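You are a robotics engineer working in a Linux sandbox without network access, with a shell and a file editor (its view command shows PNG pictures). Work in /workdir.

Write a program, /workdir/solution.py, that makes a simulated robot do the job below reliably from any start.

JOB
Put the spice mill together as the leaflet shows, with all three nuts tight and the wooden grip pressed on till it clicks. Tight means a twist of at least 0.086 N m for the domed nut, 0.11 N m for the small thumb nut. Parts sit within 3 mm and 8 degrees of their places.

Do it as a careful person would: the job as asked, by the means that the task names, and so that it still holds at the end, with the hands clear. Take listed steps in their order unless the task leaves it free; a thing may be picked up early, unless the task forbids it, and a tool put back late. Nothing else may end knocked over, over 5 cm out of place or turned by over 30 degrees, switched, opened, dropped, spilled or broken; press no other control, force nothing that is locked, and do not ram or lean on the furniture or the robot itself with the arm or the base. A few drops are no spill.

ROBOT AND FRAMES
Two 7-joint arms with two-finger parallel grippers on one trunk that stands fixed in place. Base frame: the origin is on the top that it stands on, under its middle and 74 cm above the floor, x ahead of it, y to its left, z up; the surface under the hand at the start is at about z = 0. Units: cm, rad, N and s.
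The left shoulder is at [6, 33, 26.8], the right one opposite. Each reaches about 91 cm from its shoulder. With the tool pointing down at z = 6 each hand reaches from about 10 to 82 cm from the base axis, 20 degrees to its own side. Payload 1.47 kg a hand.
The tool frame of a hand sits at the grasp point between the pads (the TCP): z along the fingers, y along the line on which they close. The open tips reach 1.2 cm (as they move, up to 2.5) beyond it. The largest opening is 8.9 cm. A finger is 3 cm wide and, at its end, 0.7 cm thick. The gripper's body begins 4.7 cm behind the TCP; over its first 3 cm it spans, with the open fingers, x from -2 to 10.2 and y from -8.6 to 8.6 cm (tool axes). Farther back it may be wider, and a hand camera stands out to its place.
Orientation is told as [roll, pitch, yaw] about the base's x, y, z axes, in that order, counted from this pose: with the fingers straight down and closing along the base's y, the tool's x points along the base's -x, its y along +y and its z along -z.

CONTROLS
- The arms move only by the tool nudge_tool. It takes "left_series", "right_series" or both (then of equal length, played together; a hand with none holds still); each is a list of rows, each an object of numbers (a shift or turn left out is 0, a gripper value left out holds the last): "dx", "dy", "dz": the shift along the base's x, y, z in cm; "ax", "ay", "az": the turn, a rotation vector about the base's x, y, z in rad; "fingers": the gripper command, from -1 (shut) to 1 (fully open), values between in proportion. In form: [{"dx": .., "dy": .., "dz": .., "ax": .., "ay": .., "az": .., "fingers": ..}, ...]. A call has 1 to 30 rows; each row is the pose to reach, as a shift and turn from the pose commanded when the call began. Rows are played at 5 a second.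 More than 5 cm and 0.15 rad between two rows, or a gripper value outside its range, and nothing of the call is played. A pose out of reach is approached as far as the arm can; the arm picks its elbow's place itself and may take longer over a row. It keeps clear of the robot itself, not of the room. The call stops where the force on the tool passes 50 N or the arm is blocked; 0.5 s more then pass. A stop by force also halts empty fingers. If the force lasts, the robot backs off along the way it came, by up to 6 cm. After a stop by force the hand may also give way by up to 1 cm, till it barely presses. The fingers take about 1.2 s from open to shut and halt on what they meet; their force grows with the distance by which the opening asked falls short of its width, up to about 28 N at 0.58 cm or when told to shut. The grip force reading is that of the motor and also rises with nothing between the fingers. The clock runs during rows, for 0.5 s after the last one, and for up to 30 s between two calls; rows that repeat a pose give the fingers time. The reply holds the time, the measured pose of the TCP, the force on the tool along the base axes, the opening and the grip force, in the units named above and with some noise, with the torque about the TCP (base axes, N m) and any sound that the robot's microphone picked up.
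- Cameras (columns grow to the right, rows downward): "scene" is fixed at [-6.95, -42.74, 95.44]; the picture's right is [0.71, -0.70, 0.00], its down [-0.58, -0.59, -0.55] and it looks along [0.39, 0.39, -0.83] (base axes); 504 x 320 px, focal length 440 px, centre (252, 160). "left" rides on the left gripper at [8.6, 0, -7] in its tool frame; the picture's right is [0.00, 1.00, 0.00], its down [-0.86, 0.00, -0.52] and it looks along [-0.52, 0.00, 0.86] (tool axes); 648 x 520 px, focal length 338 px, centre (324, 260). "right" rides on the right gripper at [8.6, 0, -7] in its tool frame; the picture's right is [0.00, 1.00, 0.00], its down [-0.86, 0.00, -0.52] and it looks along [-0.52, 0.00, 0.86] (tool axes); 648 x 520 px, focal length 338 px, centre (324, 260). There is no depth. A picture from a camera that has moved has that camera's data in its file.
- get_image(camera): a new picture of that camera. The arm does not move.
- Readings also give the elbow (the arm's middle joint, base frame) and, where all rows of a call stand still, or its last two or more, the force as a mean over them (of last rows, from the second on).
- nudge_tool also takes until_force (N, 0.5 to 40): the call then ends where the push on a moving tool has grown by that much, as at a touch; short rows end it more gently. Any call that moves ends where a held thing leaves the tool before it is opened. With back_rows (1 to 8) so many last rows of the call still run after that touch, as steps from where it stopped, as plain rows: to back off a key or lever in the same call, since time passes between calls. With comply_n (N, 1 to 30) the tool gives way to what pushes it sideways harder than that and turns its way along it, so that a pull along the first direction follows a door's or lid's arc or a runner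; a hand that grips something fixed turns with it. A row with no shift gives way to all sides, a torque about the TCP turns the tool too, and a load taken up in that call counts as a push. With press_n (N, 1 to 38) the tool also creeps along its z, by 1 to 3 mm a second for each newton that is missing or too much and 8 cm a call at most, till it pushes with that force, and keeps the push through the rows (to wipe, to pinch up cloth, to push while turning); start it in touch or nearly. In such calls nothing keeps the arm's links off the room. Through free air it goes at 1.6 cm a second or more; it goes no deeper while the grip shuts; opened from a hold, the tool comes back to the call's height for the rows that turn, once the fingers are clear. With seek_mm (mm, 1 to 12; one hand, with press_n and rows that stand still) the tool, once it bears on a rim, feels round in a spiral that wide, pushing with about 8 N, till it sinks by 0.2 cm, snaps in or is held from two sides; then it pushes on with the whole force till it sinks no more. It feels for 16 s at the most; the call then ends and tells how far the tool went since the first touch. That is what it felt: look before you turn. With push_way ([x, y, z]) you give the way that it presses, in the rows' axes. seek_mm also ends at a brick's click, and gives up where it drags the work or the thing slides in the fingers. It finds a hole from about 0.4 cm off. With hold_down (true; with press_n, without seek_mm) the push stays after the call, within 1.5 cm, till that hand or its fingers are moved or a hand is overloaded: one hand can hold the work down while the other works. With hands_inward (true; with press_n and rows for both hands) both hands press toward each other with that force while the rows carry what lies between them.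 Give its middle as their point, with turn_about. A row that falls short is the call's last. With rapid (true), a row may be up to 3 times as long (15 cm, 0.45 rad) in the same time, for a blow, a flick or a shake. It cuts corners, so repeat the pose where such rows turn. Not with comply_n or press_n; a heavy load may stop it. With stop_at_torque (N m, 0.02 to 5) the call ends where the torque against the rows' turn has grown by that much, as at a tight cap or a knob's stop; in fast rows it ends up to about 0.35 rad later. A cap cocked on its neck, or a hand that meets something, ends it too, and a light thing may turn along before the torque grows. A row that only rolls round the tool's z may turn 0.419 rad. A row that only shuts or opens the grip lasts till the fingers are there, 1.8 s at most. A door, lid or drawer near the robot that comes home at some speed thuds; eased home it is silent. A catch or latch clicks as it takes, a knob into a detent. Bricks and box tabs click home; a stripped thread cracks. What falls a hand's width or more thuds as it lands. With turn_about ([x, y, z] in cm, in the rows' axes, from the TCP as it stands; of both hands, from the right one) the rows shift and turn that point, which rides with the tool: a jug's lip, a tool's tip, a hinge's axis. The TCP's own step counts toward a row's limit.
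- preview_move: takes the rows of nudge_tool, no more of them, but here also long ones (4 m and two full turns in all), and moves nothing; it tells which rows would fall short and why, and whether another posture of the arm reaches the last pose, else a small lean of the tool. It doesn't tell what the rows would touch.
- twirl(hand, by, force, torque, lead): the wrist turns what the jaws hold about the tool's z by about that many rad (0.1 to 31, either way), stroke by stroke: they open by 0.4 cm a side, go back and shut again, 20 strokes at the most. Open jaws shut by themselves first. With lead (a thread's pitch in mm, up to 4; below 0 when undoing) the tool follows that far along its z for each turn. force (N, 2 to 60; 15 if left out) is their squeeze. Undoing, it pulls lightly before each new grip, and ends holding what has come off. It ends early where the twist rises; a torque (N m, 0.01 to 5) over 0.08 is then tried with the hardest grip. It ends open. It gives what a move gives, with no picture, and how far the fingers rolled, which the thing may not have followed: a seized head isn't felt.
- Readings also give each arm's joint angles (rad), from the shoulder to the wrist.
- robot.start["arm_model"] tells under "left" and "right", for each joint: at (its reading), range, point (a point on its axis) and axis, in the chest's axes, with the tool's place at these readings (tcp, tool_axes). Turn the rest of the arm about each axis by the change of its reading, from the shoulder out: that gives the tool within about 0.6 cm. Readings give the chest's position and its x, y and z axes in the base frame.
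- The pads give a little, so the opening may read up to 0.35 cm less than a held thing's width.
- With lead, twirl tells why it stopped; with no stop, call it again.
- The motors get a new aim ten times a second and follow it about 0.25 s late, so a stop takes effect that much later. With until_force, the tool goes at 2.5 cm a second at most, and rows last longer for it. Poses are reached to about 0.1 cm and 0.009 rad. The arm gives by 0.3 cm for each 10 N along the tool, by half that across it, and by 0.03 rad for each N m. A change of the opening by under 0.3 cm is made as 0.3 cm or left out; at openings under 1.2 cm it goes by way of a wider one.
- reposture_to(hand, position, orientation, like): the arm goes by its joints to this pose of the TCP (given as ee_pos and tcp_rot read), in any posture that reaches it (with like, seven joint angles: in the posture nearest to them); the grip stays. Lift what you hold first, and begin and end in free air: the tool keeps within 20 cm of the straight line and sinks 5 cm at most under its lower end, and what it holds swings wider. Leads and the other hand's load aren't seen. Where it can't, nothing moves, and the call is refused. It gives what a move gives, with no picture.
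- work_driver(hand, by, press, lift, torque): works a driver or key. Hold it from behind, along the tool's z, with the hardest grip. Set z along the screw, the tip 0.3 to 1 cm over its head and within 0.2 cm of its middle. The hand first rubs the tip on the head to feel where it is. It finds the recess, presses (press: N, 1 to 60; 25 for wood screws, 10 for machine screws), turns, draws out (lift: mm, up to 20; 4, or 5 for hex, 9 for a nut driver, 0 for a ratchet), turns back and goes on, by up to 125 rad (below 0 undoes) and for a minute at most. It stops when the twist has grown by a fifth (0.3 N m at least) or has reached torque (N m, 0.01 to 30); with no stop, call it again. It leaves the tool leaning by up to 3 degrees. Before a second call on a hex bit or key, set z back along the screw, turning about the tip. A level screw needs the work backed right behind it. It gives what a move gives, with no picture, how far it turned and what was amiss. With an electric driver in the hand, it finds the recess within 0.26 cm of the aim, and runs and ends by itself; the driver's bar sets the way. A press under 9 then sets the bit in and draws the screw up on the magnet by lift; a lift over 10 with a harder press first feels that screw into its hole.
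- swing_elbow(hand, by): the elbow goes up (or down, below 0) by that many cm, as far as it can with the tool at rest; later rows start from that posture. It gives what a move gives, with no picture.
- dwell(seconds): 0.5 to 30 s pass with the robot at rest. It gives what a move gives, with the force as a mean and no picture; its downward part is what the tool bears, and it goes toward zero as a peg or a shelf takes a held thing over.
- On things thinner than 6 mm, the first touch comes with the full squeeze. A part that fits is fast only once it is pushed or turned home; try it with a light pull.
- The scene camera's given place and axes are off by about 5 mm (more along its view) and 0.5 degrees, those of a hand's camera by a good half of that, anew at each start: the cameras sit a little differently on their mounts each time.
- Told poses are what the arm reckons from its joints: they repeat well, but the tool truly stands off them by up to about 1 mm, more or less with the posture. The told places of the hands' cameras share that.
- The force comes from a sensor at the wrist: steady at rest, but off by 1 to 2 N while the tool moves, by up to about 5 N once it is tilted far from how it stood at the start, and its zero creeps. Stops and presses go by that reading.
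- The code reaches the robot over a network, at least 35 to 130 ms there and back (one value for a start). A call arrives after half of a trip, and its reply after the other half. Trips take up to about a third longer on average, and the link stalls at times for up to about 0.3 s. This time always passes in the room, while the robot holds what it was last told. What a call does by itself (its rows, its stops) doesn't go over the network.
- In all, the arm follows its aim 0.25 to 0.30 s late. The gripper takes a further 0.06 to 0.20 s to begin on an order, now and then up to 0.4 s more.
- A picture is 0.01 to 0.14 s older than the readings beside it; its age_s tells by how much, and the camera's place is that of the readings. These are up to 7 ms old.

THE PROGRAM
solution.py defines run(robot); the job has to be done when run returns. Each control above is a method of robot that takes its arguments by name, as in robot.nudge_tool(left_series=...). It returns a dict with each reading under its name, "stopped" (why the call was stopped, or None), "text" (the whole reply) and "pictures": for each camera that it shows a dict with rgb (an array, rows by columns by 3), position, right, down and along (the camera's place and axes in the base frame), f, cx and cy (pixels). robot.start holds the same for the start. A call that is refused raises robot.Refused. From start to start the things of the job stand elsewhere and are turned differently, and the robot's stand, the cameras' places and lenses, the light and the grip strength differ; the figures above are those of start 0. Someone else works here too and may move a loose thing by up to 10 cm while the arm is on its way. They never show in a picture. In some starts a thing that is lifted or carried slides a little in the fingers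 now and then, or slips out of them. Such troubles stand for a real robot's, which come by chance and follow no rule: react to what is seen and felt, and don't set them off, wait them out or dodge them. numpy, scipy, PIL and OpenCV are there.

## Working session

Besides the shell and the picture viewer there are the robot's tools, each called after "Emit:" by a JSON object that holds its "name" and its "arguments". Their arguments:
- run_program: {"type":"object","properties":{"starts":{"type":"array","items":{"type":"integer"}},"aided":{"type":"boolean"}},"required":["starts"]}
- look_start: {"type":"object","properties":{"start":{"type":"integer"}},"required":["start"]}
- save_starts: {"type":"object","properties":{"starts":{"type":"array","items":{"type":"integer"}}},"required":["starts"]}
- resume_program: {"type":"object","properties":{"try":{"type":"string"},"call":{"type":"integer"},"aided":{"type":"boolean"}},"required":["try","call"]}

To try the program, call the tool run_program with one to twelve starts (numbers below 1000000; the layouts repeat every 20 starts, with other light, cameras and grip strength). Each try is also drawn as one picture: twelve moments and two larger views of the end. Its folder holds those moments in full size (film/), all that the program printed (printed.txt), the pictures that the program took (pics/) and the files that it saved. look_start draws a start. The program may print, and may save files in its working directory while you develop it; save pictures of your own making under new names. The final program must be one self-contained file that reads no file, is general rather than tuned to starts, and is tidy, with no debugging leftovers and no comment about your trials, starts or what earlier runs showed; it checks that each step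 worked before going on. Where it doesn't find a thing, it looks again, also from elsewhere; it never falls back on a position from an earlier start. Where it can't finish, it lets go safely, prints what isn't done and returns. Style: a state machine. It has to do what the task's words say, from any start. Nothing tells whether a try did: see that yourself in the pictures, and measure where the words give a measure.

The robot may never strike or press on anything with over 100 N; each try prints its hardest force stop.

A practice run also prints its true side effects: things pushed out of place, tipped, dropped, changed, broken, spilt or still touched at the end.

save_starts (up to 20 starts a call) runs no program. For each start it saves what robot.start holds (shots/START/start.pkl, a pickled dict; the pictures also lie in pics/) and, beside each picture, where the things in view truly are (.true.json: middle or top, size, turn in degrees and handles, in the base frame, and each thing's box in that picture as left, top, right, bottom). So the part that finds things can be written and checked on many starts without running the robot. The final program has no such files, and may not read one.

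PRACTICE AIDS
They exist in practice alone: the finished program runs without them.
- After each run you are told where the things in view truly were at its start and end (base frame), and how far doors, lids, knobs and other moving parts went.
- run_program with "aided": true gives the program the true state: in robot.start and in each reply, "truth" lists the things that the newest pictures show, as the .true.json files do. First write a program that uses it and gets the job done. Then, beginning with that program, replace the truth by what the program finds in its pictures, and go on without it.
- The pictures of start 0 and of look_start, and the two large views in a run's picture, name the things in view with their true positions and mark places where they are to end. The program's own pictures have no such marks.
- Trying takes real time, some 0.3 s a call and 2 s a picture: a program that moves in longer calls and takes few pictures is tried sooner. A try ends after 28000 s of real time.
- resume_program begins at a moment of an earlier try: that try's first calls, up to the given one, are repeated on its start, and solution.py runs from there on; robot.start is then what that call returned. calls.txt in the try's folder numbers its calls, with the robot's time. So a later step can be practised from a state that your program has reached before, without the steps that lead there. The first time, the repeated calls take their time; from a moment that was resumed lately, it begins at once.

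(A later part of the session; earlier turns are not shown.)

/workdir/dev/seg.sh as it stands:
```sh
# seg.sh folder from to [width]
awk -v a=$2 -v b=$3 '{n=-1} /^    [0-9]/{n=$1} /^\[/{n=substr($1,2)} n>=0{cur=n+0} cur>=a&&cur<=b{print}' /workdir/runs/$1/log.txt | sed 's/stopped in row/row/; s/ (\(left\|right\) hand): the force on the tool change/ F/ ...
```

```bash
cd /workdir; sed -n 330,620p src/90_job.py
```

```text
        for _ in range(3):
            self.measure(self.both_views())
            staged = self.staged()
            miss = distance(self.part.t, staged.t) + 3 * angle_between(self.part.R, staged.R)
            hand.move(*hand.pose_for(staged), 1.0)
            if miss < 0.25:
                break
        return State.SLIDE_IN if self.step.name == "drawer" else State.INSERT

    def slide_in(self):
        """Sets the drawer against the box over its opening, and wipes it down from side to side until it goes in."""
        hand, out, (way, side, _) = self.hand, self.hand.p, self.bench.box.R.T

        def still_to(place):
            return (hand.pose_for(self.target(0, place))[0] - hand.p) @ way

        entered, top = hand.pose_for(self.target(0, DRAWER_ENTERED))[0], 0.4 + 0.45 * (self.plan.misses % 2)
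        hand.move(np.array([*out[:2], entered[2] + top]))
        hand.feel(entered + top * UP, 3, 0.15)
        for level in np.arange(top - 0.2, -0.45, -0.2):
            before = still_to(DRAWER_ENTERED)
            if before < 0.5 or hand.force[2] > 2.5:
                break
            hand.press([(entered - before * way + level * UP + 0.3 * np.sin(a) * side, hand.R) for a in (*circle(8), 0)], 2, way)
            if still_to(DRAWER_ENTERED) < before - 0.1:
                hand.feel(hand.p + 1.2 * way, 3, 0.15)
        for _ in range(9):
            leg = min(still_to(DRAWER_LET_GO), 1.3)
            if still_to(DRAWER_ENTERED) < 0.5 and leg > 0.3 and hand.feel(hand.p + leg * way + hand.give(way, 8), 5, 0.2) > 0.3:
                ease = np.clip(entered[2] + 0.1 - hand.p[2], -0.2, 0.2)  # it binds: the hand is too high or too low
                hand.play([(hand.p + s * ease * UP, hand.R) for s in (0.5, 1, 1)], until_force=4)
        self.bench.follow_box(self.both_views())
        if still_to(DRAWER_LET_GO) > 1.8:
            hand.feel(hand.p + max(entered[2] - hand.p[2], 0.1) * UP, 4)
            hand.feel(hand.p - way * ((hand.p - out) @ way), 10, 0.3)
            return self.missed()
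        self.resume = State.PUSH_HOME
        hand.let_go(hand.width + 1.2)
        hand.move(hand.p + 4 * UP)
        return State.PUSH_HOME

    def push_home(self):
        """Pushes the drawer in by its knob; where the fingers come to a stop tells whether it is home."""
        hand, seat = self.hand, self.target()
        knob = np.array([-7.0, 0, 1.0 + tip_reach(0)])
        before = self.part.at(knob - [0.9, 0, 0])
        hand.move(np.array([*before[:2], hand.p[2]]), seat.R @ tool_axes(self.plan.spin))
        hand.grip(SHUT)
        hand.feel(before, 3, 0.3)
        hand.feel(seat.at(knob + [0.7, 0, 0]), 2 + 2 * self.visits[State.PUSH_HOME], 0.15)
        stop = hand.p
        hand.move(hand.p - seat.R[:, 0])
        hand.move(hand.p + 11 * UP)
        self.bench.follow_box(self.both_views())
        seat = self.target()
        short = knob[0] - seat.own(stop)[0]
        self.things["drawer"] = seat.moved(-max(short, 0) * seat.R[:, 0])
        if short < -0.45:
            self.last_place = seat.at(DRAWER_OUT)
            return State.SEARCH
        return State.PUSH_HOME if short > 0.22 else self.done()

    def stir(self, radius, angle):
        """Moves the part about under a light push, so that it finds its hole."""
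        hand, part = self.hand, self.part
        hand.press([hand.pose_for(Thing(part.shape, about_z(angle * np.sin(a)) @ part.R,
                                        part.t + radius * np.array([np.cos(2 * a), np.sin(2 * a), 0]) * (a > 0)))
                    for a in (*circle(14)[1:], 0)], 3)

    def insert(self):
        hand, step, self.resume, self.doubts, self.rig.heard = self.hand, self.step, State.CHECK, 0, ""
        last = self.stage + 1 == len(step.stages)
        height = (self.plan.goal.drop or -0.15) if last else step.stages[self.stage + 1]
        p, start = hand.pose_for(self.target(height))[0], hand.p
        for k, radius in enumerate((0.1, 0.2, 0.3, 0.4, 0) if self.plan.misses % 2 else (0.07, 0.14, 0.22, 0.1, 0)):
            allowed = step.slack if k > (2 if step.sweep else 0) else 0.2 + step.proud
            if hand.p[2] - p[2] < 0.05 or hand.feel(p) + min(height, 0) < allowed:
                if not last:
                    self.stage += 1
                    return State.LINE_UP
                return State.START_THREAD if step.sweep else State.RELEASE
            if radius:
                self.stir(radius, step.wiggle * (k + 1) / 4)
                p[:2] = hand.p[:2]
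        hand.move(np.array([*hand.p[:2], start[2]]), step=1.0)
        return self.missed()

    def missed(self):
        """The part is lined up anew; every second time it is brought anew."""
        self.plan.misses += 1
        if self.plan.misses % 2 == 0:
            raise Trouble(f"the {self.step.name} does not go in")
        return State.LINE_UP

    def release(self):
        hand = self.hand
        if self.step.name == "crank":
            hand.move(*hand.pose_for(Thing(self.part.shape, self.bench.box.R @ self.plan.goal.thing.R, self.part.t)))
        if self.step.name == "hopper":  # its bearing then holds the spindle upright against the crank's weight
            hand.move(hand.p + 0.2 * self.bench.box.R[:, 1])
        hand.let_go(min(hand.width + 0.8, WIDEST))
        self.felt_in = True
        hand.feel(hand.p + 2.5 * UP, 5, 0.4)
        hand.grip(min(hand.width + 2, WIDEST))
        hand.move(hand.p + 3 * UP)
        return State.CHECK

    # ------------------------------------------------------------ nuts and grip

    def cage_crank(self):
        """The other hand's fingers stand on both sides of the crank, so that it cannot swing."""
        helper, crank, box = self.hand.other, self.things["crank"], self.bench.box

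        def pose(way):
            R = tool_axes(way + np.pi, -1.0)
            return box.t + about_z(way) @ [8.3, 0, 15.3] - tip_reach(2.2) * R[:, 2], R

        p, R = pose(heading(crank.R))
        q = helper.reach(p - 11 * R[:, 2], R, self.bench.ground(), self.hand.blocks())
        if q is None:
            raise Trouble("no way to hold the crank")
        helper.travel(p - 11 * R[:, 2], R, q)
        helper.grip(6)
        if helper.feel(p, 4, 0.4) > 0.5:
            raise Trouble("the fingers did not get round the crank")
        helper.grip(2.2)
        helper.move(*pose(heading(box.R) - QUARTER + 0.06), 0.5)

    def uncage_crank(self):
        helper = self.hand.other
        helper.grip(5)
        helper.move(helper.p - 11 * helper.R[:, 2])
        self.things["crank"] = Thing(SHAPES["crank"], self.bench.box.R @ about_z(-QUARTER), self.things["crank"].t)

    def start_thread(self):
        """Turns the nut under a light push, then tries with a light pull whether it has found its thread."""
        hand, step = self.hand, self.step
        hand.other.park()
        for _ in range(3):
            nut, angles = self.part, np.linspace(0, step.sweep / 3, 7)[1:]
            hand.press([hand.pose_for(Thing(nut.shape, about_z(-a) @ nut.R, nut.t + hand.give())) for a in angles], 4)
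        nut, pulls = self.part, []
        for _ in range(6):
            hand.play([(hand.p + 0.15 * UP, hand.R)] * 3)
            pulls.append(-hand.force[2])
            if pulls[-1] > 2.6 or len(pulls) > 1 and min(pulls[-2:]) > 1.3:
                hand.load, self.threaded, self.things[step.name] = None, True, nut
                return State.SCREW
        hand.move(hand.p + 0.6 * UP)
        raise Trouble(f"the {step.name} did not find its thread")

    def screw(self):
        hand, step, nut, opening = self.hand, self.step, self.part, self.plan.pinch.band.width + 0.7
        first = heading(self.bench.box.R @ self.plan.goal.thing.R) + self.plan.spin
        centre = self.plan.pinch.pose(0, Thing(nut.shape, np.eye(3), nut.t))[0]
        lowest = centre[2] - (nut.t[2] - step.seat[2])
        if distance(hand.p, centre) > 1:
            R = tool_axes(first - step.sweep / 2)
            hand.travel(centre + 5 * UP, R, self.plan.goal.q)
            hand.grip(opening + 0.8)
            hand.tare()
            if hand.feel(centre, 4, 0.25) > 0.3:
                raise Trouble(f"the fingers did not get round the {step.name}")
        hand.grip(opening)
        hand.move(centre)
        if step.name == "domed nut":
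            self.cage_crank()
        margins, self.felt_in = iter((0.06, 0.05, 0.04, 0.03)), False
        for _ in range(34):
            if hand.stroke(first, step.sweep, opening, PITCH * (hand.p[2] > lowest)):
                self.felt_in = self.tighten(first - step.sweep, step.torque + next(margins, 0.025))
                if self.felt_in:
                    break
        hand.grip(opening + 0.2)
        hand.move(hand.p + 5 * UP)
        if step.name == "domed nut":
            self.uncage_crank()
        self.things[step.name] = self.target()
        return State.CHECK

    def tighten(self, last, torque):
        """Turns on in small steps, as far as the stroke allows, until the wrist feels this twist."""
        hand = self.hand
        for k in range(8):
            if k > 1 and hand.torque[2] < 0.04 or wrap(heading(hand.R @ DOWN) - last) < -0.1:
                break
            hand.play([(hand.p, about_z(-a) @ hand.R) for a in (0.03, 0.06, 0.06, 0.06)])
            if hand.torque[2] > torque:
                return True
        return False

    def press_on(self):
        """Presses the grip down, at first with its dome between the fingertips, so that the crank cannot swing away."""
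        gap = 1.0 if self.visits[State.PRESS_ON] == 1 else SHUT
        p = self.part.at([0, 0, 3.4]) + tip_reach(gap) * UP
        hand, R, q = self.rig.handiest(p, np.add(heading(self.things["crank"].R), ACROSS))
        self.plan.hand = hand
        hand.other.park()
        hand.travel(p + 4 * UP, R, q)
        hand.grip(gap)
        if hand.feel(p - 0.7 * UP, 3, 0.2) < 0.05:
            raise Trouble("the fingers did not meet the grip")
        for force in (14, 22, 28, 34, 40):
            hand.feel(hand.p - (0.4 + 0.04 * force) * UP, force, 0.1)
            if hand.width > gap + 0.5:  # the dome has wedged the fingers apart
                hand.grip(4.5)
            if self.clicked or hand.width > 4 or hand.p[2] < p[2] - 1.3:
                break
        hand.move(hand.p + 5 * UP)
        return State.CHECK

    @property
    def clicked(self):
        return "snap" in self.rig.heard or "click" in self.rig.heard

    # ------------------------------------------------------------ checking and ending

    def check(self):
        step, kind = self.step, KIND[self.step.name]
        if not self.doubts and (self.hand.other.parked or step.sweep):
            self.bring_helper(self.target().dots(40))
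        views = self.look(self.target().dots(30), SHAPES[kind], 2, (22, 27), (0.55, 0.75)) if self.doubts else self.both_views()
        self.views = views
        self.bench.follow_box(views)
        self.bench.measure_mill(views)
        seat = self.target()
        if step.name == "crank":
            seat.R = self.bench.box.R @ self.plan.goal.thing.R
        seated = self.bench.swung(seat, views) if step.name == "crank" else refine(seat, views, (3, 2, 1.5), STANDING)
        tie = FREE if step.name == "crank" else STANDING
        raised = best_of([refine(seat.moved(s * UP), views, (3, 2, 1.5), tie) for s in (0.5, 0.9, 1.3, 1.8, 2.4, 3)], views)
        self.hand.other.park()
        most = 0.9 if step.name == "grip" else 0.45
        if raised.t[2] > seat.t[2] + most and support(raised, views)[0] > max(support(seated, views)[0] + 0.08, 0.45):
            self.things[step.name], self.resume = raised, State.CHECK if self.threaded else State.FIND
            return State.SCREW if self.threaded else State.CHOOSE
        if support(seated, views)[0] < 0.35 and not (self.felt_in and self.doubts > 1) or step.sweep and not self.threaded:
            self.last_place, self.doubts = seat.middle, self.doubts + 1
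            return State.CHECK if self.doubts == 1 else State.SEARCH
        self.things[step.name] = seated if kind in ("spindle", "crank", "grip") else seat
        if step.sweep and not self.felt_in:
            return State.SCREW
        return State.PRESS_ON if step.name == "grip" and not self.clicked else self.done()

    def done(self):
        self.bench.fitted.append(self.step.name)
        return State.NEXT_PART

    def replan(self, to_seat):
        """Looks for another way for the held part: to its seat, or else to the table, or else back to where it was taken."""
        plan, planner = self.plan, Planner(self.rig, self.step, self.failed)
        grasp = plan.hand, plan.pinch, plan.spin
        seat = to_seat and planner.seat_goal(*grasp)
        ways = (UPRIGHT, LYING, ANYHOW) if KIND[self.step.name] in ROUND else (UPRIGHT, ANYHOW)
        spots = (planner.table_goal(*grasp, tips) for tips in ways if plan.troubles < 5 and isinstance(plan.pinch, Pinch))
        plan.goal, plan.to_seat = seat or next(filter(None, spots), plan.origin), bool(seat)

    def recover(self):
        if self.plan and self.hand.load:
            self.plan.troubles += 1
            self.replan(self.plan.to_seat and self.plan.troubles < 2)
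            return State.CARRY if self.plan.to_seat else State.SET_DOWN
        for hand in self.rig.hands:
            with suppress(Shortfall):
                if hand.p[2] < 28:
                    hand.grip(min(hand.width + 0.8, WIDEST))
                    hand.feel(hand.p + 5 * way_out(hand.R), 8, 0.5)
        if self.resume is State.CHECK:
            self.hand.other.park()
        return self.resume

    def finish(self):
        if self.plan and self.hand.load:
            with suppress(Trouble):
                self.replan(False)
                self.set_down()
        for hand in self.rig.hands:
            if hand.load:
                with suppress(Trouble):
                    hand.feel(hand.p * [1, 1, 0], 3, 0.3)
            with suppress(Trouble):
                if hand.p[2] < 28:
                    hand.let_go(min(hand.width + 1.2, WIDEST))
                hand.park()
        undone = [step.name for step in STEPS if step.name not in self.bench.fitted]
        print(f"Not done: {', '.join(undone)}." if undone else "The spice mill is put together.")


def run(robot):
    Job(robot).run()
```

```bash
cd /workdir; cat src/20_parts.py; cat src/50_search.py
```

```text
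# ---------------------------------------------------------------- the things of the job
# Each has its origin under its middle; the box's x points to its back.

BOARD_TOP, BOX_TOP, STUD_Y, PIN_X = 0.8, 7.2, 6.8, 8.55
SPINDLE_FOOT, CRANK_FOOT, SPINDLE_TOP = 4.9, 16, 18.2

SHAPES = {
    "box": Shape(
        [Block(both(6), both(8.2), (1.2, BOX_TOP)), Block((-6.4, 6.6), both(8.8), (0, 1.2)), tube(2.55, 3.2, BOX_TOP, 7.9)]
        + [Turned([(0, BOX_TOP), (0.9, BOX_TOP), (0.9, 8), (0.3, 8), (0.3, 9.5), (0, 9.5)], at=(0, y, 0)) for y in both(STUD_Y)],
        [Block(both(3.3), both(0.45), (BOX_TOP, 7.9)), Block((-6, 4), both(3), (1.2, 4.6)), tube(0, 0.65, 4.9, BOX_TOP)], gap=0.4),
    "drawer": Shape(
        [Block((-3.7, 5.5), both(2.8), (0, 3.2)),
         Turned([(0, 3.7), (0.35, 3.7), (0.35, 4.4), (0.8, 4.8), (0.8, 5.5), (0, 5.5)], at=(0, 0, 1.6), R=about_y(-np.pi / 2))],
        [Block((-3.25, 5.05), both(2.35), (0.53, 3.2))], gap=0.35, rounding=0.2),
    "spindle": Shape([tube(0, 0.6, 0, 11.25), Block(both(0.4), both(0.4), (11.25, 12.15)), tube(0, 0.3, 12.15, 13.3)]),
    "cone": Shape([Turned([(0.62, 0), (1.55, 0), (1.55, 0.8), (1.1, 2), (0.62, 2)])]),
    "ring": Shape([tube(1.8, 2.4, 0, 2)] + [Block((s * 2.3, s * 3.1), both(0.28), (0, 0.65)) for s in both(1)], rounding=0.08),
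    "hopper": Shape(
        [Turned([(2.52, 0), (2.9, 0), (2.9, 1.1), (3.9, 5), (3.55, 5), (2.52, 1.1)]), tube(0.69, 1.08, 3.2, 4)]
        + [Block(both(1.11), (s * 2.7, s * 7.9), (0, 0.4)) for s in both(1)]
        + [Block(both(0.25), (s * 0.9, s * 3.3), (3.5, 4)) for s in both(1)],
        [tube(0, 0.38, 0, 0.4, at=(0, y, 0)) for y in both(STUD_Y)], gap=0.35, rounding=0.12),
    "thumb nut": Shape([Turned([(0.3, 0), (0.65, 0), (0.65, 1.04), (1.08, 1.04), (1.08, 2), (0.3, 2)])], rounding=0.04),
    "cover": Shape([Turned([(0.69, 0), (3.45, 0), (3.45, 0.5), (3.9, 0.5), (3.9, 0.8), (1.18, 1.4), (1.18, 2.6), (0.69, 2.6)])], gap=0.35),
    "collar": Shape([tube(0.7, 1.3, 0, 1)], rounding=0.1),
    "crank": Shape(
        [Block(both(1.1), both(1.1), (0, 1)), Block((1.1, 9.5), both(0.8), (0, 0.52)), tube(0, 0.25, 0.52, 2.4, at=(PIN_X, 0, 0))],
        [Block(both(0.45), both(0.45), (0, 1))], rounding=0.1),
    "washer": Shape([tube(0.39, 1.12, 0, 0.3)], rounding=0.06),
    "domed nut": Shape([Turned([(0.3, 0), (1.28, 0), (1.28, 1.05), (1.15, 1.05), (1.05, 1.5), (0.75, 1.95), (0.3, 2.2),
                                (0, 2.2), (0, 1.2), (0.3, 1.2)])], rounding=0.08),
    "grip": Shape([Turned([(0.27, 0), (0.8, 0), (1.28, 1.18), (1.28, 2.6), (0.98, 3.2), (0.39, 3.5), (0, 3.5), (0, 2), (0.27, 2)])]),
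    "board": Shape([Block(both(14), both(11), (0, BOARD_TOP))], gap=0.6, rounding=0.05),
    "holder": Shape([tube(0.7, 1.54, 0, 3)]),
    "rails": Shape([Block(both(1.9), (s * 3.17, s * 3.83), (0, 0.85)) for s in both(1)]),
    "peg": Shape([tube(0, 0.8, -1, 0), tube(0, 0.28, 0, 0.7)]),
    "leaflet": Shape([Block((0, 0.3), both(21), (0, 32), R=about_y(0.6))], gap=1.0),
}

# What stands on each of the two boards, and the parts that are kept on it.
FITTINGS = [{"holder": (9, -7.2, BOARD_TOP)}, {"rails": (10, 2.5, BOARD_TOP), "peg": (-10, 7.5, 1.8)}]
KEPT_ON = {"spindle": "holder", "washer": "peg"}

# The small features that show how a nearly round part is turned, with the angle after which they repeat.
KEYS = {
    "spindle": (Shape([Block(both(0.4), both(0.4), (11.25, 12.15))], gap=0.12), np.pi / 2),
    "ring": (Shape([Block((s * 2.4, s * 3.1), both(0.28), (0, 0.65)) for s in both(1)], gap=0.12), np.pi),
}
KNOB = Shape(SHAPES["drawer"].solids[1:], gap=0.15)
ROUND = ("cone", "thumb nut", "cover", "collar", "washer", "domed nut", "grip")
SAME_WAY_UP = ("collar", "washer")
STEEL = ("spindle", "cone", "ring", "cover", "washer")

# From the largest part to the least: the length of edge that it shows, then its lightness, redness and yellowness.
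LOOKS = {
    "hopper": (38, (-1.7, -0.7), (0.35, 1.05), (-0.3, -0.1)),
    "drawer": (21, (-0.95, 0.1), (-0.15, 0.2), (-0.05, 0.35)),
    "cover": (13, (-0.5, 0.4), (-0.3, -0.1), (-0.38, -0.17)),
    "crank": (15, (-1.3, -0.3), (-0.4, 0), (-0.36, -0.15)),
    "spindle": (4.5, (-0.8, 0.4), (-0.4, -0.15), (-0.35, -0.1)),
    "washer": (3.5, (-0.5, 0.8), (-0.4, -0.1), (-0.4, -0.1)),
    "ring": (9, (-0.85, 0), (-0.4, -0.12), (-0.33, -0.1)),
    "cone": (5, (-0.95, 0.2), (-0.4, -0.12), (-0.36, -0.15)),
    "collar": (6, (-1.85, -0.5), (-0.3, 0.05), (-0.33, 0.03)),
    "domed nut": (5.5, (-1.1, -0.1), (-0.15, 0.2), (0.1, 0.8)),
    "thumb nut": (3.5, (-1.3, 0.5), (-0.25, 0.3), (-0.25, 0.8)),
    "grip": (2.5, (-0.45, 0.3), (-0.15, 0.1), (-0.05, 0.2)),
}
NAMES = {kind: ["left thumb nut", "right thumb nut"] if kind == "thumb nut" else [kind] for kind in LOOKS}
KIND = {name: kind for kind, names in NAMES.items() for name in names}


# ---------------------------------------------------------------- searching for things

class Relief:
    """How strongly the pictures agree on a level edge, for each place in a region and each direction."""
    WAYS, RISE = 8, 0.6

    def __init__(self, views, lo, hi, cell):
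        self.views, self.lo, self.cell = views, np.array(lo, float), cell
        self.size = np.ceil((np.array(hi) - lo) / cell).astype(int)
        self.layers, self.sight = {}, {}

    def covers(self, point):
        return ((point[:2] > self.lo - 4) & (point[:2] < self.lo + self.size * self.cell + 4)).all()

    def weights(self, z):
        """For each picture, how well it sees each place at about this height."""
        z = 3 * (z // 3) + 1.5
        if z not in self.sight:
            coarse = self.size // 5 + 1
            axes = [self.lo[k] + (np.arange(coarse[k]) + 0.5) * self.size[k] * self.cell / coarse[k] for k in (0, 1)]
            P = np.stack(np.meshgrid(*axes, [z], indexing="ij"), -1).reshape(-1, 3)
            maps = [view.sees(P) * np.maximum(unit(view.eye - P)[:, 2], 0) ** 2 for view in self.views]
            self.sight[z] = [m.reshape(coarse).astype(np.float32) for m in maps]
        return [cv2.resize(m, self.size[::-1]) for m in self.sight[z]]

    def layer(self, level):
        if level not in self.layers:
            z = level * self.RISE
            total, weights = np.zeros((self.WAYS, *self.size), np.float32), self.weights(z)
            for view, weight in zip(self.views, weights):
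                uv, along, strength = view.edgels
                a, b = (ray * (z - view.eye[2]) / np.minimum(ray[:, 2:], -1e-3)
                        for ray in (view.rays(uv), view.rays(uv + along)))
                cells = np.round(((a + view.eye)[:, :2] - self.lo) / self.cell).astype(int)
                k = np.flatnonzero(((cells >= 0) & (cells < self.size)).all(1))
                k = k[np.argsort(strength[k])]
                marks = np.zeros(total.shape, np.float32)
                way = self.way(b[k] - a[k])
                for step, share in ((-1, 0.6), (1, 0.6), (0, 1)):
                    marks[(way + step) % self.WAYS, cells[k, 0], cells[k, 1]] = share * strength[k]
                for plane, marked in zip(total, marks):
                    plane += weight * np.maximum(marked, 0.75 * cv2.dilate(marked, np.ones((3, 3))))
            total /= sum(weights) + 0.4
            self.layers[level] = (255 * np.maximum(total - 0.5 * total.mean(0), 0)).astype(np.uint8)
        return self.layers[level]

    def way(self, along):
        return np.round(np.arctan2(along[:, 1], along[:, 0]) * self.WAYS / np.pi).astype(int) % self.WAYS

    def score(self, thing):
        """How well the thing's edges are met when it is shifted to each place."""
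        P, along, _, length, contour = thing.shape.edges(thing.own(thing.middle + 300 * UP))
        P, along = thing.at(P), along @ thing.R.T
        share = np.cumsum(length * np.hypot(along[:, 0], along[:, 1]) * np.where(contour, 1, 0.5) * (P[:, 2] < self.ceiling))
        k = np.searchsorted(share, (np.arange(64) + 0.5) / 64 * share[-1])
        total = np.zeros(self.size, np.uint16)
        for (i, j), z, way in zip(np.round(P[k, :2] / self.cell).astype(int), P[k, 2], self.way(along[k])):
            source = self.layer(int(round(z / self.RISE)))[way, max(i, 0):self.size[0] + min(i, 0), max(j, 0):self.size[1] + min(j, 0)]
            total[max(-i, 0):max(-i, 0) + source.shape[0], max(-j, 0):max(-j, 0) + source.shape[1]] += source
        return (total >> 6).astype(np.uint8)

    def peaks(self, poses, count, each, taken=()):
        """A thing's few best poses at each of the best places that are not taken."""
        self.ceiling = min(pose.t[2] for pose in poses) + 9
        maps = np.zeros((len(poses), *self.size), np.uint8)
        for k, pose in enumerate(poses):
            maps[k] = self.score(pose)
        best, reach, places = maps.max(0), int(0.8 / self.cell), []
        for thing in taken:
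            cells = np.round((thing.skin[:, :2] - self.lo) / self.cell).astype(np.int32)
            cv2.fillConvexPoly(best, cv2.convexHull(cells[:, ::-1].copy()), 0)
        for _ in range(count):
            i, j = np.unravel_index(best.argmax(), best.shape)
            i0, j0 = max(i - reach, 0), max(j - reach, 0)
            window = maps[:, i0:i + reach + 1, j0:j + reach + 1]
            places.append([])
            for k in np.argsort(window.max((1, 2)))[::-1][:each]:
                spot = self.lo + self.cell * np.add(np.unravel_index(window[k].argmax(), window.shape[1:]), (i0, j0))
                places[-1].append(poses[k].moved([*spot, 0]))
            best[max(i - 2 * reach, 0):i + 2 * reach + 1, max(j - 2 * reach, 0):j + 2 * reach + 1] = 0
        return places


def resting(shape, R, floor):
    """The shape turned by R, with its middle over the origin and its lowest point on the floor."""
    return Thing(shape, R, [*-(R @ shape.middle)[:2], floor - (shape.skin @ R[2]).min()])


def leanings(*rings):
    return [turn(angle * np.array([np.cos(a), np.sin(a), 0])) for angle, count in rings for a in circle(count)]


@lru_cache(None)
def poses_of(name, floors=(0, BOARD_TOP)):
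    """The ways in which a thing may stand or lie."""
    if name in ("box", "board"):
        return [resting(SHAPES[name], about_z(a), 0) for a in circle(96)[:48]]
    if name == "leaflet":
        return [resting(SHAPES[name], about_z(a), 0) for a in np.linspace(-0.3, 0.3, 16)]
    tipped = leanings((0, 1), (0.35, 6))
    if name == "drawer":
        turns = [about_z(a) for a in circle(48)]
    elif name == "hopper":
        turns = [lean @ about_z(a) for a in circle(36)[:18] for lean in leanings((0, 1), (0.2, 4))]
    elif name == "crank":
        turns = [about_z(a) @ turn(v) for a in circle(40)
                 for v in ([0, 0, 0], [0.55, 0, 0], [-0.55, 0, 0], [0, 0.17, 0], [0, -0.17, 0], [np.pi, 0, 0])]
    elif name == "spindle":
        turns = leanings((np.pi / 2, 48))
    elif name == "ring":
        turns = [lean @ about_z(a) for a in circle(8)[:4] for lean in tipped + leanings((np.pi, 1))]
    elif name in ("cover", "washer"):
        turns = tipped + leanings((2.8, 6) if name == "cover" else (0.7, 8))
    else:
        turns = tipped + leanings((0.65, 10), (1.15, 12), (np.pi / 2, 16), (2.4, 10), (np.pi, 1))
    return [resting(SHAPES[name], R, floor) for R in turns for floor in floors]


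def support(thing, views):
    """The share of the thing's edges that the pictures show, and their worth summed over a picture."""
    found = whole = count = 0
    for view in views:
        P, uv, normal, length, contour = outline(thing, view)
        if len(P) < 8:
            continue
        along = normal[:, ::-1] * [1, -1]
        line = sample(view.tone, uv[:, None] + normal[:, None] * np.array([-1.2, -0.6, 0, 0.6, 1.2])[:, None])
        across = (((line[:, 2:] - line[:, :3]) / 1.2) ** 2).sum(2).max(1)
        ends = sample(view.tone, uv[:, None] + along[:, None] * np.array([-0.8, 0.8])[:, None])
        askew = (((ends[:, 1] - ends[:, 0]) / 1.6) ** 2).sum(1)
        weight = length * np.where(contour, 1, 0.5)
        found, whole, count = found + weight @ (across / (across + 6 * askew + 0.5)), whole + weight.sum(), count + 1
    return (found / whole, (found - 0.3 * whole) / (count + 0.5)) if count else (0, 0)


def best_views(thing, views):
    """Up to five pictures that show the thing largest and most freely."""
    P = thing.dots(20)
    worth = [view.sees(P, thing.shape).mean() / distance(view.eye, thing.middle) for view in views]
    return [views[k] for k in np.argsort(worth)[::-1][:5] if worth[k] > 0]


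def best_of(things, views):
    return max(things, key=lambda thing: support(thing, views)[1])


def tint(colours, wood):
    """Lightness, redness and yellowness against the table's wood."""
    return (colours - wood) @ np.array([[1 / 3, 1, 0], [1 / 3, -1, 1], [1 / 3, 0, -1]])


def shade(thing, views, woods):
    """The thing's usual tint, and its greyest: the sides of a steel part mirror the table."""
    P = thing.dots(150)
    seen = [tint(view.colours(P[~thing.hides(P, view.eye)], thing.shape), woods[view.side]) for view in views]
    seen = [np.percentile(tints, [50, 10], 0) for tints in seen if len(tints) > 5]
    usual, least = np.median(seen, 0) if seen else np.full((2, 3), 9.0)
    return usual, np.r_[usual[0], least[1:]]


def wood_colour(views):
    P = np.stack(np.meshgrid(np.linspace(5, 50, 30), np.linspace(-55, 55, 60), [0]), -1).reshape(-1, 3)
    colours = np.vstack([view.colours(P) for view in views])
    warmth = colours[:, 0] - colours[:, 2]
    low, high = np.percentile(warmth, [50, 85])
    return np.median(colours[(warmth > low) & (warmth < high)], 0)


def keyed(kind, thing, views):
    """The part turned about its axis to where the pictures show its tabs or its square."""
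    key, period = KEYS[kind]
    angles = np.arange(-0.5, 0.5, 0.05 / period) * period
    seen = best_of([Thing(key, thing.R @ about_z(a), thing.t) for a in angles], views)
    return Thing(thing.shape, seen.R, thing.t)
```

```bash
cd /workdir; cat src/70_hands.py; sed -n 1,155p src/40_body.py
```

```text
# ---------------------------------------------------------------- moving the arms

SHUT = 0.0
PITCH = 0.1
MOST_CALLS = 2500


class Trouble(Exception):
    """A step did not go as meant."""


class Shortfall(Trouble):
    """The robot would not make a move, or not all of it."""


@dataclass
class Load:
    name: str
    width: float
    thing: Thing  # in the tool's frame
    anchor: Thing  # the same, as it was grasped or has clearly slid since


class Rig:
    def __init__(self, robot, bench):
        self.robot, self.bench, self.reply, self.calls, self.heard = robot, bench, robot.start, 0, ""
        self.hands = [Hand(self, side) for side in ("left", "right")]
        self.hands[0].other, self.hands[1].other = self.hands[::-1]

    def call(self, control, **arguments):
        self.calls += 1
        try:
            self.reply = getattr(self.robot, control)(**arguments)
        except self.robot.Refused as refusal:
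            raise Shortfall(f"refused: {refusal}") from None
        self.heard += str(self.reply.get("heard") or "")
        for hand in self.hands:
            hand.read()
        return self.reply["stopped"]

    def handiest(self, p, yaws, sweep=0.0):
        """The hand, the tool's axes and the posture that best reach a point from above at one of these yaws."""
        options = [(hand, R, hand.reach(p, R, self.bench.ground(), hand.other.blocks(hand.other.home_q), sweep))
                   for hand in self.hands for R in map(tool_axes, yaws)]
        options = [option for option in options if option[2] is not None]
        if not options:
            raise Trouble("no hand reaches there")
        return min(options, key=lambda option: option[0].strain(p, option[2]))


class Hand:
    def __init__(self, rig, side):
        self.rig, self.bench, self.side, self.chain = rig, rig.bench, side, Chain(rig.robot.start, side)
        self.sign = 1 if side == "left" else -1
        self.mount, self.load, self.other, self.barred, self.zero = np.zeros(6), None, None, [], np.zeros((2, 3))
        self.shoulder = Block(both(9.5), both(9.5), (17, 36), at=self.chain.points[0] * [1, 1, 0])
        self.home = np.array([20, 55 * self.sign, 32]), tool_axes(-2.15 * self.sign)
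        self.home_q = next(self.chain.postures(*self.home))
        self.read()

    def read(self):
        def reading(key):
            return np.array(self.rig.reply[f"{self.side}_{key}"], float)

        self.p, self.R, self.q = reading("ee_pos"), from_angles(reading("tcp_rot")), reading("joint angles")
        self.width, (self.force, self.torque) = float(reading("grip_width")), [reading("ft_force"), reading("ft_torque")] - self.zero
        if self.load:
            self.bench.things[self.load.name] = self.load.thing.placed(self.R, self.p)

    def tare(self):
        self.zero = self.zero + [self.force, self.torque]
        self.read()

    def pose_for(self, thing):
        """The tool's pose that brings the held part to this pose."""
        R = thing.R @ self.load.thing.R.T
        return thing.t - R @ self.load.thing.t, R

    def blocks(self, q=None):
        p, R = (self.p, self.R) if q is None else self.chain.forward(q)[:2]
        return [Blocks(finger_blocks(self.width) + palm_blocks(self.width), R, p),
                Blocks(self.chain.link_blocks(self.q if q is None else q) + [self.shoulder])]

    def picture(self):
        picture = self.rig.robot.get_image(camera=self.side)["pictures"][self.side]
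        own = [Blocks(finger_blocks(self.width) + palm_blocks(self.width)[-4:], self.R, self.p, 0.06),
               Blocks(self.chain.link_blocks(self.q)[:2])]
        return View(picture, self.side, self.mount, own + self.other.blocks(), self.bench.things)

    def sight_in(self, views):
        """Corrects the camera's mount by where its pictures, the last from this pose, show the fingertips."""
        told = views[-1].project(self.p + self.R @ [1.29, 0, tip_reach(self.width)])
        miss = (told - fingertips(views, told)) * 12 / views[-1].f
        if np.linalg.norm(miss) < 1:
            self.mount = self.mount + np.linalg.solve(UNKNOWN_MOUNT, 300 ** 2 * miss @ AT_TIPS)
        for view in views:
            view.set_mount(self.mount)

    def fits(self, q, ground, obstacles, margin=1.5):
        """Whether the arm keeps clear of the things, of itself and of the obstacles in this posture."""
        p, R, joints, _ = self.chain.forward(q)
        palm = np.r_[palm_dots(4.0)[::3], finger_dots(2.0)[::15]] @ R.T + p
        limb = np.r_[np.linspace(joints[3], joints[4], 7), np.linspace(joints[4], p - 19 * R[:, 2], 4)]
        return (distance(p[:2], self.other.chain.points[0][:2]) > 27 and ground.gap(limb, 6) > 5.5
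                and Blocks(self.chain.link_blocks(q)[:2] + [TRUNK]).distance(palm).min() > 2
                and Blocks([TRUNK]).distance(limb).min() > 8.5
                and all(blocks.distance(palm).min() > margin and blocks.distance(limb).min() > margin + 4.5 for blocks in obstacles))

    def strain(self, p, q):
        """How awkward a posture is, with the hand at p."""
        return self.chain.strain(q) + 0.05 * max(-self.sign * p[1] - 5, 0)

    def reach(self, p, R, ground, obstacles, sweep=0.0, margin=1.5):
        """A posture for the pose from which the wrist can still turn clockwise by `sweep`, or None."""
        for q in self.chain.postures(p, R):
            wrist = q[6] - sweep * self.chain.forward(q)[3][6, 2]
            if abs(wrist) < 2.98 and all(distance(q, bad) > 0.4 for bad in self.barred) and self.fits(q, ground, obstacles, margin):
                return q
        return None

    def route(self, p, R, q, least=0, obstacles=()):
        """How high to rise before and after the swing to a pose so that it is free, with the posture after it."""
        ground, obstacles = self.bench.ground(self.load and self.load.name), [*self.other.blocks(), *obstacles]
        width, berth = round(self.width, 1), 2.5 if distance(p, self.p) < 25 else 5
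        dots = np.vstack([finger_dots(width)[::5], palm_dots(width)[::2], *([self.load.thing.dots(100)] if self.load else [])])

        def free(q):
            tcp, tool, _, _ = self.chain.forward(q)
            radius = berth if min(distance(tcp[:2], p[:2]), distance(tcp[:2], self.p[:2])) > 8 else 2.5
            return ground.gap(dots @ tool.T + tcp, radius) > 2.5 and self.fits(q, ground, obstacles, 0.5)

        for height in (height for height in (0, 16, 22, 28, 34, 40, 46) if height >= least):
            start, end = (np.array([*point[:2], max(point[2], height)]) for point in (self.p, p))
            first, last = self.chain.inverse(start, self.R, self.q, 0), self.chain.inverse(end, R, q)
            if first is not None and last is not None:
                level = np.linspace(first, last, 8 + int(distance(start, end) / 4 + 4 * np.abs(last - first).max()))
                upright = np.r_[np.linspace(self.q, first, 5)[1:-1], np.linspace(last, q, 5)[1:-1]]
                if all(map(free, level)) and all(self.fits(posture, ground, obstacles, 0.5) for posture in upright):
                    return start, end, last
        return None

    def travel(self, p, R, q):
        """Goes to a pose; where the robot refuses, on a higher way with shorter legs. A posture that fails is barred."""
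        for least, bow in ((0, 12), (28, 4)):
            try:
                return self.swing(p, R, q, least, bow)
            except Shortfall as shortfall:
                reason = shortfall
                if "robot's body" in self.rig.reply["text"]:
                    self.feel(self.p + 3 * unit((self.p - self.chain.points[0]) * [1, 1, 0]), 5, 0.4)
        self.barred.append(q)
        raise reason

    def swing(self, p, R, q, least, most_bow):
        """Swings to a pose by the joints, in legs that are short enough for the arm to take them as planned."""
        start, end, q = self.route(p, R, q, least) or (*(np.array([*point[:2], max(point[2], 34)]) for point in (self.p, p)), q)
        if start[2] > self.p[2] + 0.1:
            self.move(start)
        bow = distance(self.chain.forward((self.q + q) / 2)[0], (self.p + end) / 2)
        for posture in np.linspace(self.q, q, 2 + int(np.sqrt(bow / most_bow)))[1:-1]:
            self.repose(*self.chain.forward(posture)[:2], posture)
        self.repose(end, R, q)
        if end[2] > p[2] + 0.1:
            self.move(p, R)

    def repose(self, p, R, q):
        stopped = self.rig.call("reposture_to", hand=self.side, position=[float(x) for x in p],
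                                orientation=[float(x) for x in to_angles(R)], like=[float(x) for x in q])
        self.mind_load()
        if stopped or distance(self.p, p) > 1:
            raise Trouble(f"the {self.side} arm did not get there: {stopped}")

    @property
    def parked(self):
        return distance(self.p, self.home[0]) < 1 and angle_between(self.R, self.home[1]) < 0.1

    def park(self):
        if not self.parked:
            self.travel(*self.home, self.home_q)

    def mind_load(self):
        if self.load and self.width < self.load.width * 0.6 - 0.2:
            name, self.load = self.load.name, None
            raise Trouble(f"the {name} slipped out")

    def play(self, poses, **options):
        """Plays poses, each with an opening or without, and tells whether the call was stopped."""
        rows = []
        for p, R, *opening in poses:
            row = dict(zip(("dx", "dy", "dz", "ax", "ay", "az"), [*(p - self.p), *turn_vector(R @ self.R.T)]))
            row.update({"fingers": np.clip(2 * width / WIDEST - 1, -1, 1) for width in opening})
            rows.append({key: float(value) for key, value in row.items()})
        stopped = self.rig.call("nudge_tool", **{f"{self.side}_series": rows}, **options)
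        self.mind_load()
        if "out of reach" in self.rig.reply["text"]:
            raise Shortfall(f"the {self.side} arm fell short")
        return bool(stopped)

    def press(self, poses, force, way=-UP):
        self.play(poses, press_n=float(np.clip(force - self.zero[0] @ way, 1.5, 8)), push_way=[float(x) for x in way])

    def give(self, way=UP, most=4):
        """The shift that eases a push from the side of a way."""
        return 0.03 * np.clip(self.force - way * (self.force @ way), -most, most)

    def stroke(self, first, sweep, opening, pitch):
        """Opens the fingers, turns them back to the first yaw, shuts them and turns on; tells whether the twist has risen."""
        yaw, p = first - sweep / 2 + wrap(heading(self.R @ DOWN) - first + sweep / 2), self.p + self.give()
        back = np.linspace(yaw, first, int(abs(first - yaw) / 0.38) + 2)
        self.play([(p, tool_axes(a), opening) for a in (yaw, *back)] + [(p, tool_axes(first), SHUT)])
        if self.width < opening - 1.3:
            raise Trouble("the fingers closed on nothing")
        on = [(self.p - pitch * a / (2 * np.pi) * UP, about_z(-a) @ self.R) for a in np.linspace(0, sweep, 7)[1:]]
        return self.play(on, stop_at_torque=0.1) or self.torque[2] > 0.1

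    def grip(self, width):
        self.play([(self.p, self.R, width)] * 2)

    def let_go(self, width):
        self.load = None
        self.grip(width)

    def line(self, p, R, step):
        swivel = turn_vector(R @ self.R.T)
        count = int(max(distance(p, self.p) / step, np.linalg.norm(swivel) / 0.12)) + 1
        return [(self.p + (p - self.p) * s, turn(swivel * s) @ self.R) for s in np.arange(1, count + 1) / count]

    def move(self, p, R=None, step=2.5):
        """A straight move through free air; slow and short ones, made close to things, end at a firm touch."""
        R = self.R if R is None else R
        guard = {"until_force": 20} if step <= 1 or distance(p, self.p) < 1.5 else {}
        for _ in range(2):
            poses = self.line(p, R, step) + [(p, R)] * 2
            for k in range(0, len(poses), 30):
                if self.play(poses[k:k + 30], **guard):
                    raise Trouble(f"the {self.side} hand was stopped: {self.rig.reply['stopped']}")
            if distance(self.p, p) < 0.3:
                return
        if distance(self.p, p) > 0.6:
            raise Shortfall(f"the {self.side} arm fell short")

    def feel(self, p, force=3.0, step=0.15):
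        """A straight move that ends at a touch; tells how much of the way is left."""
        way = unit(p - self.p)
        for _ in range(int(distance(p, self.p) / step / 28) + 1):
            if self.play(self.line(p, self.R, step)[:30], until_force=force):
                break
        return (p - self.p) @ way

    def vantage(self, marks, shape, eyes, spans, slants, postures=()):
        """The pose and posture for the best look at some points, from another side than the other eyes, or None.

        The other arm may come to stand in the given postures; the look is meant for the first of them."""
        target, ground, body = marks.mean(0), self.bench.ground(), self.other.blocks(*postures[:1])
        obstacles = [blocks for q in (None, *postures) for blocks in self.other.blocks(q)]
        options = []
        for span, slant, bearing, upright in product(spans, slants, circle(18), (False, True)):
            p, R = camera_pose(target, span, bearing, slant, upright)
            sides = [(unit(eye - target), unit(p + R @ CAMERA_AT - target)) for eye in eyes]
            alike = [2 - abs(np.sin(bearing - np.arctan2(a[1], a[0]))) - np.linalg.norm(np.cross(a, b)) for a, b in sides]
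            cost = 1.2 * max(alike, default=0) + 0.04 * span + 0.4 * abs(slant - slants[0]) + 0.5 * (1 + R[2, 2])
            options.append((cost + 0.04 * angle_between(R, self.R), p, R))
        good = []
        for cost, p, R in sorted(options, key=lambda option: option[0]):
            bound = min((option[0] for option in good), default=np.inf)
            if cost > bound:
                break
            if ground.gap(np.r_[finger_dots(0.5)[::5], palm_dots(0.5)[::2]] @ R.T + p, 2.5) < 2.5:
                continue
            eye = p + R @ CAMERA_AT
            cost += 4 * np.mean(~in_sight(marks + 0.7 * unit(eye - marks), eye, body, self.bench.things, shape))
            q = self.reach(p, R, ground, obstacles, margin=3.5) if cost < bound else None
            if q is not None and cost + self.chain.strain(q) < bound and self.route(p, R, q, 0, obstacles[2:]):
                good.append((cost + self.chain.strain(q), p, R, q))
        return good[-1][1:] if good else None

    def picture_from(self, p, R, q):
        self.travel(p, R, q)
        if abs(self.width - 0.5) > 0.3:
            self.grip(0.5)
        return self.picture()


# ---------------------------------------------------------------- the robot's own body

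DOWN = np.diag([-1.0, 1.0, -1.0])
CAMERA_AT = np.array([8.6, 0, -7.0])
SIGHT = 0.42  # a hand's camera sees freely past the fingers at this angle to them
WIDEST = 8.9


def tool_axes(yaw, lean=0.0):
    """Fingers down; a positive lean lifts the camera's side of the hand."""
    return about_z(yaw) @ about_y(lean) @ DOWN


def from_angles(angles):
    return about_z(angles[2]) @ about_y(angles[1]) @ turn([angles[0], 0, 0]) @ DOWN


def to_angles(R):
    M = R @ DOWN
    return [np.arctan2(M[2, 1], M[2, 2]), np.arcsin(np.clip(-M[2, 0], -1, 1)), heading(M)]


def camera_pose(target, span, bearing, slant, upright):
    """The tool's pose for looking at a point from this bearing, with the camera over or under the fingers."""
    R = tool_axes(bearing, SIGHT + slant) if upright else tool_axes(bearing + np.pi, SIGHT - slant)
    return target - R @ (CAMERA_AT + span * np.array([-np.sin(SIGHT), 0, np.cos(SIGHT)])), R


def tip_reach(width):
    """How far the fingertips stand beyond the TCP at this opening."""
    return np.sqrt(30.25 - (width / 2 - 0.9) ** 2) - 2.99


def finger_blocks(width):
    tip, blocks = tip_reach(width), []
    for s in both(1):
        inner = s * width / 2
        blocks += [Block(both(1.5), (inner, inner + s * 0.7), (tip - 4.2, tip)),
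                   Block(both(0.8), (inner + s * 0.3, inner + s * 1.35), (tip - 4.2, tip - 0.85)),
                   Block(both(0.9), (inner + s * 0.2, inner + s * 1.9), (tip - 5.2, tip - 3.3))]
    return blocks


def palm_blocks(width):
    tip = tip_reach(width)
    blocks = [Block((-2.1, 2.4), both(5.3), (-9, -4.7)), Block(both(4.4), both(4.6), (-20, -9)),
              Block((-6, -3), both(1.8), (-12, -8)), Block((2, 9.5), both(2.2), (-13.5, -8)),
              Block((7, 10.5), both(2.4), (-10.5, -6.3))]
    for s in both(1):
        blocks += [Block(both(0.8), (0, s * 4.3), (-2.2, 0), at=(0, s * (width / 2 + 1.7), tip - 4.2), R=turn([-s * 0.6, 0, 0])),
                   Block(both(0.8), (0, s * min(width / 2 + 5.3, 8.7)), (-9, tip - 6.6))]
    return blocks


@lru_cache(None)
def finger_dots(width):
    return np.vstack([block.lines(0.45)[:, :3] for block in finger_blocks(width)])


@lru_cache(None)
def palm_dots(width):
    return np.vstack([block.lines(1.2)[:, :3] for block in palm_blocks(width)] + [palm_blocks(width)[0].skin(1.2)])


def link_block(a, b, radius):
    return Block(both(radius), both(radius), (-radius / 2, np.linalg.norm(b - a) + radius / 2), at=a, R=swing(UP, unit(b - a)))


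class Blocks:
    """Many blocks at once, placed by R and t."""

    def __init__(self, blocks, R=np.eye(3), t=np.zeros(3), margin=0.0):
        self.R = R @ np.array([b.R for b in blocks])
        self.at = np.array([b.at for b in blocks]) @ R.T + t
        self.lo, self.hi = np.array([b.lo for b in blocks]) - margin, np.array([b.hi for b in blocks]) + margin

    def own(self, P):
        return (P[None] - self.at[:, None]) @ self.R

    def distance(self, P):
        Q = self.own(P)
        return np.linalg.norm(np.maximum(np.maximum(self.lo[:, None] - Q, Q - self.hi[:, None]), 0), axis=2).min(0)

    def hides(self, P, eye):
        Q = self.own(P)
        enter, leave = crossing(Q, self.own(eye[None]) - Q, self.lo[:, None], self.hi[:, None])
        return (np.maximum(enter, 0) < np.minimum(leave, 1)).any(0)


TRUNK = Block((-8, 6.5), both(5), (0, 90))


class Chain:
    """An arm's joints."""

    def __init__(self, start, side):
        model, chest = start["arm_model"][side], np.array(start["chest position"])
        self.rest, self.limits = np.array(model["at"]), np.array(model["range"])
        self.points, self.axes = np.array(model["point"]) + chest, unit(model["axis"])
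        self.tcp, self.tool = np.array(model["tcp"]) + chest, np.array(model["tool_axes"]).T
        self.sense = np.sign(self.axes[0, 2])
        self.cross = np.cross(np.eye(3), self.axes[:, None])
        self.cross2 = self.cross @ self.cross

    def forward(self, q):
        """The tool's place and axes, and each joint's place and axis."""
        angle = (q - self.rest)[:, None, None]
        steps = np.eye(3) + np.sin(angle) * self.cross + (1 - np.cos(angle)) * self.cross2
        R, t, points, axes = np.eye(3), np.zeros(3), np.empty((7, 3)), np.empty((7, 3))
        for i in range(7):
            points[i], axes[i] = R @ self.points[i] + t, R @ self.axes[i]
            R = R @ steps[i]
            t = points[i] - R @ self.points[i]
        return R @ self.tcp + t, R @ self.tool, points, axes

    def inverse(self, p, R, q, margin=0.08):
        lo, hi = self.limits[:, 0] + margin, self.limits[:, 1] - margin
        for _ in range(40):
            tcp, tool, points, axes = self.forward(q)
            error = np.r_[(p - tcp) / 30, turn_vector(R @ tool.T)]
            if np.abs(error).max() < 2e-3:
                return q
            J = np.r_[np.cross(axes, tcp - points).T / 30, axes.T]
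            for _ in range(2):
                step = J.T @ np.linalg.solve(J @ J.T + 1e-4 * np.eye(6), error)
                blocked = ((q <= lo) & (step < 0)) | ((q >= hi) & (step > 0))
                if not blocked.any():
                    break
                J[:, blocked] = 0
            q = np.clip(q + step * min(1, 0.5 / (np.abs(step).max() + 1e-9)), lo, hi)
        return None

    def postures(self, p, R):
        """Joint angles for a pose, with the elbow high and with it to either side."""
        wrist = p - 22 * R[:, 2] - self.points[0]
        for sway in (0, -0.6, 0.6):
            q = np.array([self.sense * np.arctan2(wrist[1], wrist[0]) - 0.8 * sway, -0.4, sway, 2.3, 0, 1.0, 0])
            _, tool, _, axes = self.forward(q)
            q[6] = np.clip(turn_vector(swing(R[:, 2], tool[:, 2]) @ R @ tool.T) @ axes[6], -2.9, 2.9)
            q = self.inverse(p, R, q)
            if q is not None and q[1] > -1.4 and abs(q[2]) < 1.4 and abs(q[4]) < 1.7 and q[5] > 0.3:
                yield q

    @staticmethod
    def strain(q):
        limits = 2 * max(0, abs(q[6]) - 2.55) + max(0, 0.5 - q[5]) + 2 * max(0, q[3] - 2.7) + max(0, 1.6 - q[3])
        return (0.3 + 4 * max(0, q[3] - 2.9)) * abs(q[2]) + 0.15 * abs(q[4]) + limits

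    def link_blocks(self, q):
        """The column, the upper arm, the forearm and the wrist."""
        tcp, tool, points, _ = self.forward(q)
        return [link_block(points[0] * [1, 1, 0], points[0], 4.5), link_block(points[1], points[3], 6.5),
                link_block(points[3], points[4], 6), link_block(points[4], tcp - 19 * tool[:, 2], 5)]
```

```bash
cd /workdir; bash dev/seg.sh 033_start121 597 625 200; for r in runs/033_* runs/032_*; do echo -n "$r: "; grep -a -i "washer" $r/log.txt | grep -a -i "plan\|pinch" | head -1 | cut -c1-220; done
```

```text
597 r reposture_to  p 19.97,-55.00,32.02 r -0.00,0.00,2.15 w 0.00 F 0.1,0.1,0.1 Tz 0.000
  => NEXT_PART cpu 0.8 crank at [37.43  7.02 17.  ] tilt 5 yaw -100 | err [-0.07  0.02  0.1 ] tilt 5 yaw -10
[597 1161s] NEXT_PART crank
  => FIND cpu 0.0
[597 1161s] FIND washer
598 l reposture_to  p 22.44,-5.54,21.98 r -0.00,-0.08,1.40 w 4.98 F 0.2,0.1,0.6 Tz 0.030
599 l 6  p 22.19,-5.64,13.33 r 0.00,-0.08,1.40 w 4.98 F 0.4,0.5,0.4 Tz 0.020
600 l 2  p 22.19,-5.64,13.32 r 0.00,-0.08,1.40 w 0.46 F 0.3,0.3,0.3 Tz 0.020
602 l reposture_to  p 25.25,-5.04,12.99 r 0.00,-0.28,-3.14 w 0.46 F 0.3,-0.1,0.4 Tz 0.000
604 l reposture_to  p 20.42,-3.33,13.27 r 0.00,-0.28,-0.70 w 0.46 F 0.7,0.8,-0.2 Tz -0.020
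  => CHOOSE cpu 1.0 washer at [22.53 -5.02  2.19] tilt 2 yaw 89 | err [ 0.03 -0.02  0.19] tilt 0 yaw 0
[605 1175s] CHOOSE washer
  => GRASP cpu 2.4 left seat True cost 0.9 x 0.0 lean 0.00 aside 0 depth 0.15 open 3.4 drop 0.35
[605 1175s] GRASP washer
606 l reposture_to  p 22.57,-5.02,8.41 r 0.00,0.03,1.55 w 0.42 F 0.3,0.3,0.1 Tz 0.020
607 l 2  p 22.56,-5.03,8.40 r 0.00,0.03,1.55 w 3.38 F 0.3,0.5,-0.2 Tz 0.020
609 l 3 uf=20 p 22.46,-4.88,8.38 r 0.00,0.04,1.55 w 3.38 F 0.4,0.4,0.1 Tz 0.020
610 l 16 uf=4 p 22.50,-4.95,4.50 r 0.00,0.04,1.55 w 3.38 F 0.4,0.6,0.2 Tz 0.020
611 l 2  p 22.38,-5.00,4.85 r 0.00,0.04,1.55 w 1.22 F -3.3,2.8,7.7 Tz 0.020
  => TROUBLE the fingers did not close on the washer cpu 0.1 washer at [22.49 -5.01  2.2 ] tilt 2 yaw 89 | err [-0.01 -0.01  0.2 ] tilt 0 yaw 0
[611 1189s] RECOVER washer
612 l 2  p 22.51,-5.05,5.02 r -0.01,0.04,1.55 w 2.01 F 0.3,0.2,0.3 Tz 0.020 HEARD thud, thud, thud, thud
613 l 11 uf=8 p 22.48,-4.99,9.56 r 0.00,0.04,1.55 w 2.01 F 0.3,0.3,0.2 Tz 0.020
  => FIND cpu 0.0 washer at [22.49 -5.01  2.2 ] tilt 2 yaw 89 | err [-0.01 -0.01  0.2 ] tilt 0 yaw 0
[613 1194s] FIND washer
614 l reposture_to  p 22.92,-7.77,13.28 r 0.00,-0.28,1.75 w 2.01 F -0.2,0.0,0.8 Tz 0.000
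615 l 2  p 22.92,-7.77,13.27 r 0.00,-0.28,1.75 w 0.42 F -0.1,0.0,0.5 Tz 0.010
617 l reposture_to  p 25.30,-5.04,13.28 r -0.00,-0.28,-3.14 w 0.42 F -0.1,-0.1,0.7 Tz 0.000
  => SEARCH cpu 0.6 washer: unknown
[618 1199s] SEARCH washer
619 l reposture_to  p 24.74,-5.84,26.08 r 0.00,0.12,2.79 w 0.42 F 0.6,0.6,0.6 Tz 0.010
621 l reposture_to  p 21.26,-7.06,26.01 r 0.00,0.12,1.05 w 0.42 F 0.3,0.2,0.1 Tz 0.010
623 l reposture_to  p 23.51,-10.93,25.39 r 0.00,-0.03,1.74 w 0.42 F 0.4,0.2,0.5 Tz 0.030
625 l reposture_to  p 28.07,-2.98,25.41 r 0.00,-0.03,-2.79 w 0.42 F 0.2,0.3,0.1 Tz 0.020
runs/033_start121: runs/033_start123: runs/033_start126: runs/033_start127: runs/033_start128: runs/033_start130: runs/033_start131: runs/033_start133: runs/033_start134: runs/033_start136: runs/033_start137: runs/033_start138: runs/032_start100: runs/032_start102: runs/032_start104: runs/032_start105: runs/032_start106: runs/032_start107: runs/032_start108: runs/032_start109: runs/032_start112: runs/032_start114: runs/032_start115: runs/032_start119: 
```

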